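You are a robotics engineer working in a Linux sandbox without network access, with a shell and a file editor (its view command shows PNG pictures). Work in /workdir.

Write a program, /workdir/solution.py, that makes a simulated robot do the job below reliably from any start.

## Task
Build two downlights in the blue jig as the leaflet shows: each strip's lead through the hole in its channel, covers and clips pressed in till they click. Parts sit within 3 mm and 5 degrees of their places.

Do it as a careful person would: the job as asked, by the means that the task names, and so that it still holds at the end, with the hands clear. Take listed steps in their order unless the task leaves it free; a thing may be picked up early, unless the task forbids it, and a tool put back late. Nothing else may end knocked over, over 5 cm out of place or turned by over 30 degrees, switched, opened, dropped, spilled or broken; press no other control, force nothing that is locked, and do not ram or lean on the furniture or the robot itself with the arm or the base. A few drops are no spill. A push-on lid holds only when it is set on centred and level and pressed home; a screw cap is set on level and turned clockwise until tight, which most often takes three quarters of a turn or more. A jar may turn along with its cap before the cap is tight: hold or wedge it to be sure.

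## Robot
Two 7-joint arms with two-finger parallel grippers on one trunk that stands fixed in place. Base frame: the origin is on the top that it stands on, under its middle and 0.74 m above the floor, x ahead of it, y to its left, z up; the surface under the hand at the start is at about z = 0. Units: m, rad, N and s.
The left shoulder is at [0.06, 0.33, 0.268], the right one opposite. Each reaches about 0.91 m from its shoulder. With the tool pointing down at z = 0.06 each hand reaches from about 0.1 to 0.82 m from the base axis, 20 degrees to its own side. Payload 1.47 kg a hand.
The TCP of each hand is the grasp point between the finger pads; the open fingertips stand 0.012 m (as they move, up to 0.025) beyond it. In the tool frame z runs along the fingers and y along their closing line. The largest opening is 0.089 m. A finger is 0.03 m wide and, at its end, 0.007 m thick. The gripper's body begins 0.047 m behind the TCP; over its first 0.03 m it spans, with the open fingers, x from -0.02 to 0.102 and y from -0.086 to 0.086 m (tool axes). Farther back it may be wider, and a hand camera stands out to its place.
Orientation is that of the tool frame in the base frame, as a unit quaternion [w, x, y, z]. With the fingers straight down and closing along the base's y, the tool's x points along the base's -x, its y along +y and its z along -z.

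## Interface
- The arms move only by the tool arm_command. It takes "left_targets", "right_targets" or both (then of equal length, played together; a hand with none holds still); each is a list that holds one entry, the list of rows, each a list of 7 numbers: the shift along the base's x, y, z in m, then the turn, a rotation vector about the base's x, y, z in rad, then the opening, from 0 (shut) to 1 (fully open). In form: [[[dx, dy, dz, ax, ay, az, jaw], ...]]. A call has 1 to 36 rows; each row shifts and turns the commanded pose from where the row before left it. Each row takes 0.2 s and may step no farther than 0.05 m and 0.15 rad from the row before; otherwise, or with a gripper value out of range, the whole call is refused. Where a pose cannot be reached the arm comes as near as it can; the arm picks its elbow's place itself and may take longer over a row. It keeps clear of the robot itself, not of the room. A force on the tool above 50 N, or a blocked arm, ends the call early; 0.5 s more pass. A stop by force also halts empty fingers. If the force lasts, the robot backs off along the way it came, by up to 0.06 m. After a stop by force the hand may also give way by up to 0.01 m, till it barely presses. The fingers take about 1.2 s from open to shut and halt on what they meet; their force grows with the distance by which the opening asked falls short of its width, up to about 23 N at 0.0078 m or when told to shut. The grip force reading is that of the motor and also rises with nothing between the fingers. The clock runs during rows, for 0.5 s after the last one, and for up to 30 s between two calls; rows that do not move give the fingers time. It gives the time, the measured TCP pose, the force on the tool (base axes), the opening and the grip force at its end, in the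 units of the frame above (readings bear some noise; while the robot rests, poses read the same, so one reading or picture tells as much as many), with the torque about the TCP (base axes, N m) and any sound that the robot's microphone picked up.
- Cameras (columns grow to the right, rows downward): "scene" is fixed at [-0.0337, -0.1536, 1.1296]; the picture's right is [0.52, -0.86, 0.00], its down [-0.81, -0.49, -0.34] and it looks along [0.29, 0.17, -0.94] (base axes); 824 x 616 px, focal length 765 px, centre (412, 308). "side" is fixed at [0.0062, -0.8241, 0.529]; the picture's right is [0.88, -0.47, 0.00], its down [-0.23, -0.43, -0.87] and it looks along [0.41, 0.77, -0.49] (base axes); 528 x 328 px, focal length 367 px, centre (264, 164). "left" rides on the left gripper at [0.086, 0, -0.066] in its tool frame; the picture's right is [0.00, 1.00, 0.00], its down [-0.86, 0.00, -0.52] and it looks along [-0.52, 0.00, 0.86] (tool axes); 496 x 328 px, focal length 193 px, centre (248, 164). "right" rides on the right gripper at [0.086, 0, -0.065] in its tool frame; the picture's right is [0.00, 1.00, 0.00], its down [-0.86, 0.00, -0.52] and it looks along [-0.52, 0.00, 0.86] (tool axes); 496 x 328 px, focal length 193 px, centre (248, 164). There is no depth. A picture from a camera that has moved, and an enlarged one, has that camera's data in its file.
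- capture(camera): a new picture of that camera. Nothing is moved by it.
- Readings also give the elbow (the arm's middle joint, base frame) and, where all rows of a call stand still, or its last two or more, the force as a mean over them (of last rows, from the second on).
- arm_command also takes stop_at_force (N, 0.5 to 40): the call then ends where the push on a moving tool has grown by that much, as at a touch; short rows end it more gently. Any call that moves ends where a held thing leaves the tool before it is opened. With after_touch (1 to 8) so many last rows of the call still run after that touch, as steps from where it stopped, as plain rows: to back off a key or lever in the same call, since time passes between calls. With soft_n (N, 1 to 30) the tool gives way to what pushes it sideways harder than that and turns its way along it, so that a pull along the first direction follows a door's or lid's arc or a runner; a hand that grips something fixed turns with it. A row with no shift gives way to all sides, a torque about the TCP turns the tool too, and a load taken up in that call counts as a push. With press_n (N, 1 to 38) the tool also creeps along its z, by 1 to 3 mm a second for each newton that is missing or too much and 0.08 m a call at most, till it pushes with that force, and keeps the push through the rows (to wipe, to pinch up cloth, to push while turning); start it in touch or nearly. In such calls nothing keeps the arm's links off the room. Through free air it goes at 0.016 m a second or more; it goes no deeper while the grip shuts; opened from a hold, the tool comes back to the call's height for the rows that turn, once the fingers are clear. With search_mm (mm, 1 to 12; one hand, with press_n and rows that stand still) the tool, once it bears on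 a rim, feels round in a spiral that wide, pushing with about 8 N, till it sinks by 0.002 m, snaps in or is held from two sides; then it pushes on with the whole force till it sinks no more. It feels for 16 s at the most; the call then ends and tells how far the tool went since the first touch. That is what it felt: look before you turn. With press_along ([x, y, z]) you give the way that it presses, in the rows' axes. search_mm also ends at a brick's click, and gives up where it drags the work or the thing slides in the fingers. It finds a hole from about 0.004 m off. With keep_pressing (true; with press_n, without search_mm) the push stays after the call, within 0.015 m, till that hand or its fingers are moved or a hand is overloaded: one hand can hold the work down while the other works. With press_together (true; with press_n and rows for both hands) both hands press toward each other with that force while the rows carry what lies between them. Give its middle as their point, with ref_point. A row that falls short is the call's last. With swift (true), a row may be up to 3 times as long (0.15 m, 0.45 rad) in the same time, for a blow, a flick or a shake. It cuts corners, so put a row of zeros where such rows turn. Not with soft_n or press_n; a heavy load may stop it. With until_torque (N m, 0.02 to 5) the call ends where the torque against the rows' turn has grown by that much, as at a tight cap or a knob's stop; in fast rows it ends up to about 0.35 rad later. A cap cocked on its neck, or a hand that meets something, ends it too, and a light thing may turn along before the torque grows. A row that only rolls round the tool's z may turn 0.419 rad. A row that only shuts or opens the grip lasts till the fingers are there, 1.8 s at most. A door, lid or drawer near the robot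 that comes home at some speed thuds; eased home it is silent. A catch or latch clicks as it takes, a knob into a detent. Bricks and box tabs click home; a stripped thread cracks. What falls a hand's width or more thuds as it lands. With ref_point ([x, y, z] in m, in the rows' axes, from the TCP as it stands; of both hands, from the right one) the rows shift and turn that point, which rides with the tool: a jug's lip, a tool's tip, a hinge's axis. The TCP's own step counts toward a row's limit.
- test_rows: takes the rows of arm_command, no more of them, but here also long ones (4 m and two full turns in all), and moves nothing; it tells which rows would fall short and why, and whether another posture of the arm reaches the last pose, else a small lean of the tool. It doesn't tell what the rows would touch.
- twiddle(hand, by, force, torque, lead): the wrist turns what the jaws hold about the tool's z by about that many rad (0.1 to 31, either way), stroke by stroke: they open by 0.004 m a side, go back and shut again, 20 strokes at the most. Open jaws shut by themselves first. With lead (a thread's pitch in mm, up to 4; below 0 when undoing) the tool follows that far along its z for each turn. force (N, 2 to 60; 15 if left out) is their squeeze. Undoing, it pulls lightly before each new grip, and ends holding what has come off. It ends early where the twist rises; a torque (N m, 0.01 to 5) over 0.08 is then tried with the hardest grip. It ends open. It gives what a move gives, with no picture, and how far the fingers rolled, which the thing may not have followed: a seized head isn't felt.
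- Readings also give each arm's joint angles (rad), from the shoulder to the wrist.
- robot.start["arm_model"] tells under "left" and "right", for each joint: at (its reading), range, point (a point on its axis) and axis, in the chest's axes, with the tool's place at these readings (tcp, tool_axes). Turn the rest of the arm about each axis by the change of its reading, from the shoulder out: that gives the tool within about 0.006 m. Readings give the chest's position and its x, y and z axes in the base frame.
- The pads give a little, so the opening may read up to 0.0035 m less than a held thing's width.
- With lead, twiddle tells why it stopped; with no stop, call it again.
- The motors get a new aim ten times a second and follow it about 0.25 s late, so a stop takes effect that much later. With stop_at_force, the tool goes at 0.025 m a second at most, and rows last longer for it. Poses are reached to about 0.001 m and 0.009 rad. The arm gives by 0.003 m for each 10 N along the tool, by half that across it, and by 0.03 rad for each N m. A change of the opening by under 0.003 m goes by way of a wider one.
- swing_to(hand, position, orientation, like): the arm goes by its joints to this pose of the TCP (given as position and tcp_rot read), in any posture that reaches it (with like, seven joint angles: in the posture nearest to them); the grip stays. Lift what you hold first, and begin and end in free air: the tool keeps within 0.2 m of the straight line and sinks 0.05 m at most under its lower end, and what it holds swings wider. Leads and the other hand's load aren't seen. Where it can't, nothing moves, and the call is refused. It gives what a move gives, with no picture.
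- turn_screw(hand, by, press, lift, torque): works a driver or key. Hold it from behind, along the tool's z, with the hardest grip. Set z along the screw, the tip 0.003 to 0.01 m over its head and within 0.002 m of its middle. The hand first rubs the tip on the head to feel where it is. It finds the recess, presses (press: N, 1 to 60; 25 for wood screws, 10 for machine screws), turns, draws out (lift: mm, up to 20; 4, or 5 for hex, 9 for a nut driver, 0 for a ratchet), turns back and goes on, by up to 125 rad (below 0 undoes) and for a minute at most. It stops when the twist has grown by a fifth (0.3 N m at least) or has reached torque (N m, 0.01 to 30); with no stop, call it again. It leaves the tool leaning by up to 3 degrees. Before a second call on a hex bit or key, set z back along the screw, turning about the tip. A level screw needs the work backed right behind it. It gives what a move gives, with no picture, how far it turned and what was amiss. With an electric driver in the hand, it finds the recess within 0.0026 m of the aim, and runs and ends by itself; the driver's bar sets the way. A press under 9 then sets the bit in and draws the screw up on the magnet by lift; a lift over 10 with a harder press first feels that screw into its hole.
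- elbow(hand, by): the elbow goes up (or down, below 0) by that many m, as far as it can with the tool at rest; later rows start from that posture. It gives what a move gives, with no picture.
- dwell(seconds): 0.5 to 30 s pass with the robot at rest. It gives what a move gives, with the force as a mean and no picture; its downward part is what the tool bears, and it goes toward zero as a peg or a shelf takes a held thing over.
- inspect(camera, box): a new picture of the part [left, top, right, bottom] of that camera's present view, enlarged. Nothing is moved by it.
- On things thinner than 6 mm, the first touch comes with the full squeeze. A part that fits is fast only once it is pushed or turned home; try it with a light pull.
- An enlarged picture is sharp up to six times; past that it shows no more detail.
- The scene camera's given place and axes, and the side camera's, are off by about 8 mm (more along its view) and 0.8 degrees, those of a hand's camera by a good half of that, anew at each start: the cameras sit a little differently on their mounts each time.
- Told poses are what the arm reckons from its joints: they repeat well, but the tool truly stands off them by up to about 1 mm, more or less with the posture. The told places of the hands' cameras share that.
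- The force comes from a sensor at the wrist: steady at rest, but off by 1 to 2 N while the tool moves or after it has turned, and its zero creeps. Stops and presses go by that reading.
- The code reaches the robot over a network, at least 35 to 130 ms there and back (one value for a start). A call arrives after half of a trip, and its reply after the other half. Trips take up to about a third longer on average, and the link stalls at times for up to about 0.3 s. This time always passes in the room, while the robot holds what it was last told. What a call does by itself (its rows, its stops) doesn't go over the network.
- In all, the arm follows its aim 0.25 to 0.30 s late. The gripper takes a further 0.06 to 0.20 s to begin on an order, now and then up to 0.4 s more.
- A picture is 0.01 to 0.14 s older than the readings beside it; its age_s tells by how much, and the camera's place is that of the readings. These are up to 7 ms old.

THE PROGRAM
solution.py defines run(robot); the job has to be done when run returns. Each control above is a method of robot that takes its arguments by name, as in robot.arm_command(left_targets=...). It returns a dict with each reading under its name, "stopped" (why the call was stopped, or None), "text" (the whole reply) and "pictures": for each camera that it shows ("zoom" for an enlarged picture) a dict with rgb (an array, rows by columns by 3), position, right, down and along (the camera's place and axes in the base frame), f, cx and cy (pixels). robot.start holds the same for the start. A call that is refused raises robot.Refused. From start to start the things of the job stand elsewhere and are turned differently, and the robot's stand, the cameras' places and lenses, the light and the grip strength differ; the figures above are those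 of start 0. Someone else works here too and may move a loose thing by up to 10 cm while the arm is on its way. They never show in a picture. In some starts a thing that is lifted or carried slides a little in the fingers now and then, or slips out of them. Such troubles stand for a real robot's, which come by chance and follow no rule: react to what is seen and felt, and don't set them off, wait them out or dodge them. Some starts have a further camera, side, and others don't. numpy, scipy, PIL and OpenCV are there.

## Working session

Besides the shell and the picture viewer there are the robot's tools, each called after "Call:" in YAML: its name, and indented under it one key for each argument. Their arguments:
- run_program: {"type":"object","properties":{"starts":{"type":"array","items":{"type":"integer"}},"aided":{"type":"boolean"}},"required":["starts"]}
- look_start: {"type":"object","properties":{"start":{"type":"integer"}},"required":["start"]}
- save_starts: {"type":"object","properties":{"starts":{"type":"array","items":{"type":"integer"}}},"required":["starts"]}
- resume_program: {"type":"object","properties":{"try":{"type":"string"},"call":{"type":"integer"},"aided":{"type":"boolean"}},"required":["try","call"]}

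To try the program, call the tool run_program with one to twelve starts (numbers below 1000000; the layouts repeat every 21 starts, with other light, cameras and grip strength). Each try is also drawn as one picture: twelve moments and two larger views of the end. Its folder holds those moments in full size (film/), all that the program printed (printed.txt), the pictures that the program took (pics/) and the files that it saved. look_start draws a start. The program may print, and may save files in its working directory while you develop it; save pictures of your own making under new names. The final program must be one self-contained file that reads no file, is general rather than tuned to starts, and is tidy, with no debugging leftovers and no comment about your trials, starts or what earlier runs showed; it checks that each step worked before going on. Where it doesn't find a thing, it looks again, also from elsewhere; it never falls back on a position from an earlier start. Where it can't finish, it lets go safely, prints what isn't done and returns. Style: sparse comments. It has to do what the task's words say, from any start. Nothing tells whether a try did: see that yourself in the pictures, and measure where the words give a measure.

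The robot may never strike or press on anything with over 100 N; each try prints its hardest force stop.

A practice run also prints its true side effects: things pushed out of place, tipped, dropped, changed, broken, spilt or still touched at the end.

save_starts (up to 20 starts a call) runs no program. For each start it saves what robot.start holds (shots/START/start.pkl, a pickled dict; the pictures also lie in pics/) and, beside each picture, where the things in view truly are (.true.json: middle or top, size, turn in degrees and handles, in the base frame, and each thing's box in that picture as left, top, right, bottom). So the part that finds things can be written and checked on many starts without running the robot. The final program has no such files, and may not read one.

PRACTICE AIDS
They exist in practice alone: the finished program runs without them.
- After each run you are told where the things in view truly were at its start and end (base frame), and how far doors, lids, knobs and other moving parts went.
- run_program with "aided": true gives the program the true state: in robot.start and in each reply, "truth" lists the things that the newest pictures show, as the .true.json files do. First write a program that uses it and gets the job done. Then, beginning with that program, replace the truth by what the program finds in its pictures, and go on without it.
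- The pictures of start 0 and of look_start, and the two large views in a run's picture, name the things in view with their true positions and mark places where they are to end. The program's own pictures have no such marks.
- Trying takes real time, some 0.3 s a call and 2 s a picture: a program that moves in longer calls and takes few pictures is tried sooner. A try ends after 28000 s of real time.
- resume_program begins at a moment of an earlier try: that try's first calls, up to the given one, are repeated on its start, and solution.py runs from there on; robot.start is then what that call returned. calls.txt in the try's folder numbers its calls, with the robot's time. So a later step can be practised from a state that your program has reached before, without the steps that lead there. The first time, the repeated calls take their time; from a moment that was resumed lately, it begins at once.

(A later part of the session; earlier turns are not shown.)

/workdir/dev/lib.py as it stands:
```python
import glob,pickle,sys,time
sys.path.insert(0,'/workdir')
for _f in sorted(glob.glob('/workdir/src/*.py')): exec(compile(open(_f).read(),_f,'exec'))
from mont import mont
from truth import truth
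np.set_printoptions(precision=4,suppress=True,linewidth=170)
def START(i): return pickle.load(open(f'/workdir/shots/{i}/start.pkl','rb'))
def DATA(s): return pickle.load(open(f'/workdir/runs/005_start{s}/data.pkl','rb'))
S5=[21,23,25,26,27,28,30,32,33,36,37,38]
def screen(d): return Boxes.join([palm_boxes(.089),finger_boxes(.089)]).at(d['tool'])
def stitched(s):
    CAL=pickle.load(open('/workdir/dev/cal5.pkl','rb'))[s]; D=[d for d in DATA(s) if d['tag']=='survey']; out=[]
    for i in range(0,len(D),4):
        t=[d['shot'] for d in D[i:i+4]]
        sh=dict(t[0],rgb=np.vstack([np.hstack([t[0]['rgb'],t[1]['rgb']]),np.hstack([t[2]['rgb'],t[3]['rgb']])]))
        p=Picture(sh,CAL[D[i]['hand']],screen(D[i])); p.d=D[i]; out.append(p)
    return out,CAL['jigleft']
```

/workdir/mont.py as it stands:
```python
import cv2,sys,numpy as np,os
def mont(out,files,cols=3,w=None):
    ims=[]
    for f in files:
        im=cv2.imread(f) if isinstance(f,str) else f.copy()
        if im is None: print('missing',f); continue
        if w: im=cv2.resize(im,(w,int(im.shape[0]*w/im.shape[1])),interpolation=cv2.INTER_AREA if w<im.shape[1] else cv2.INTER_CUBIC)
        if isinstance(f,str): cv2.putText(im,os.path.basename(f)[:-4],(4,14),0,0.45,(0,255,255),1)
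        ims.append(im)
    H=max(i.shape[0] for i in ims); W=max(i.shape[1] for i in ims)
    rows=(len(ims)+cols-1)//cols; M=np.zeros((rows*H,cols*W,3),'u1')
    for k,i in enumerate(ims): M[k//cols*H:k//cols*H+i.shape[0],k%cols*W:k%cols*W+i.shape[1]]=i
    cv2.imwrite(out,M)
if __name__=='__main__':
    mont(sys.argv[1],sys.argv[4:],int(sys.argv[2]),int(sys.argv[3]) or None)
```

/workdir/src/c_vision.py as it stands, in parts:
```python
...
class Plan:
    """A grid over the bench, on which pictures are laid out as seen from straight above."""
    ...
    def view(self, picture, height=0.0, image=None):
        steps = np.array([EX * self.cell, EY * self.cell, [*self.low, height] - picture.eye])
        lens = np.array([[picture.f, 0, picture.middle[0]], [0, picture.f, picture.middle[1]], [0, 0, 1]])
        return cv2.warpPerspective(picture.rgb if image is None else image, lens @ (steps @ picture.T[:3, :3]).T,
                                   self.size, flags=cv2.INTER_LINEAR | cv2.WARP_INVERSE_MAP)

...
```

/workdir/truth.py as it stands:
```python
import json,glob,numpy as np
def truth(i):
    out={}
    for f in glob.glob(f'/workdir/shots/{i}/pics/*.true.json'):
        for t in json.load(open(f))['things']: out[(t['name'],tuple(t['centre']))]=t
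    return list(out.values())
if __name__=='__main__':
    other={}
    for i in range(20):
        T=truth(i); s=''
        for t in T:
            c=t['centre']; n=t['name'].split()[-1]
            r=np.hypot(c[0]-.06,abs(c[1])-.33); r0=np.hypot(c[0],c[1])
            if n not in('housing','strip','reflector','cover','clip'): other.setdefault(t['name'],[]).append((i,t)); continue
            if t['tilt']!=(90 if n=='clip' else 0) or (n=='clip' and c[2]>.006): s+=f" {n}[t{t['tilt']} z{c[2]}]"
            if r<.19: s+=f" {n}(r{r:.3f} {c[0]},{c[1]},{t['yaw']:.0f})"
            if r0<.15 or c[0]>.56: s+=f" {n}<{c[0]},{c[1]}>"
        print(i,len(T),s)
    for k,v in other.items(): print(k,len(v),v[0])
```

View /workdir/v/a.png

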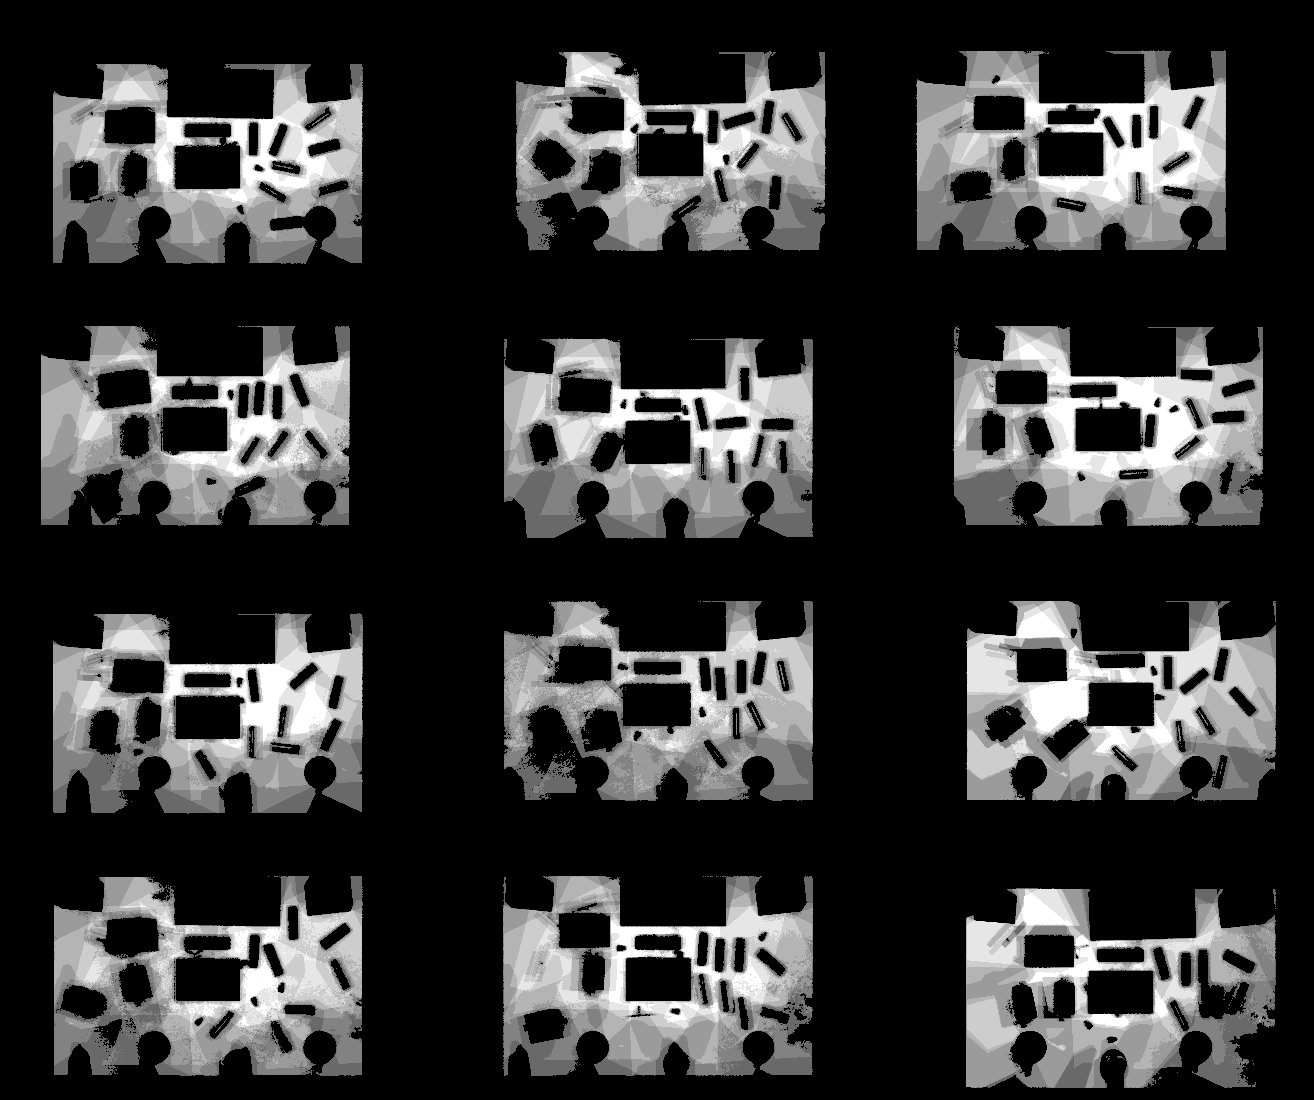

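```bash
cd /workdir && cat > /tmp/a.py <<'E'
exec(open('/workdir/dev/lib.py').read())
def tones(rgb):
    r,g,b=cv2.split(cv2.blur(rgb,(3,3)).astype(np.float32))
    mat=(g>1.12*r+1)&(g>1.06*b+1); level=np.median(g[mat])
    return dict(mat=mat,dark=(np.maximum(r,b)<0.55*level)&~mat&(r<1.25*b+5),brown=(r>1.2*g)&(r<1.9*g)&(g>1.25*b),white=np.minimum(r,b)>1.1*level)
ims=[]
for s in (21,26,33,38):
    ps,J=stitched(s); pl=Plan(J[:2,3]+(-0.4,-0.64),J[:2,3]+(0.43,0.64),0.002)
    V={}
    for p in ps:
        for k,m in tones(p.rgb).items(): V[k]=V.get(k,0)+pl.view(p,0,m.astype('u1'))
    lab=np.argmax([V['dark']+.1,V['brown'],V['white']],0); im=np.array([[90,0,90],[40,120,200],[255,255,255]],'u1')[lab]; im[V['mat']>0]=(0,120,0)
    ims.append(im.transpose(1,0,2)[::-1,::-1].copy())
mont('v/a.png',ims,2,None)
ps,J=stitched(21); mont('v/b.png',[p.rgb[...,::-1] for p in ps],3,496)
E
python3 /tmp/a.py
```

```text
(no output)
```

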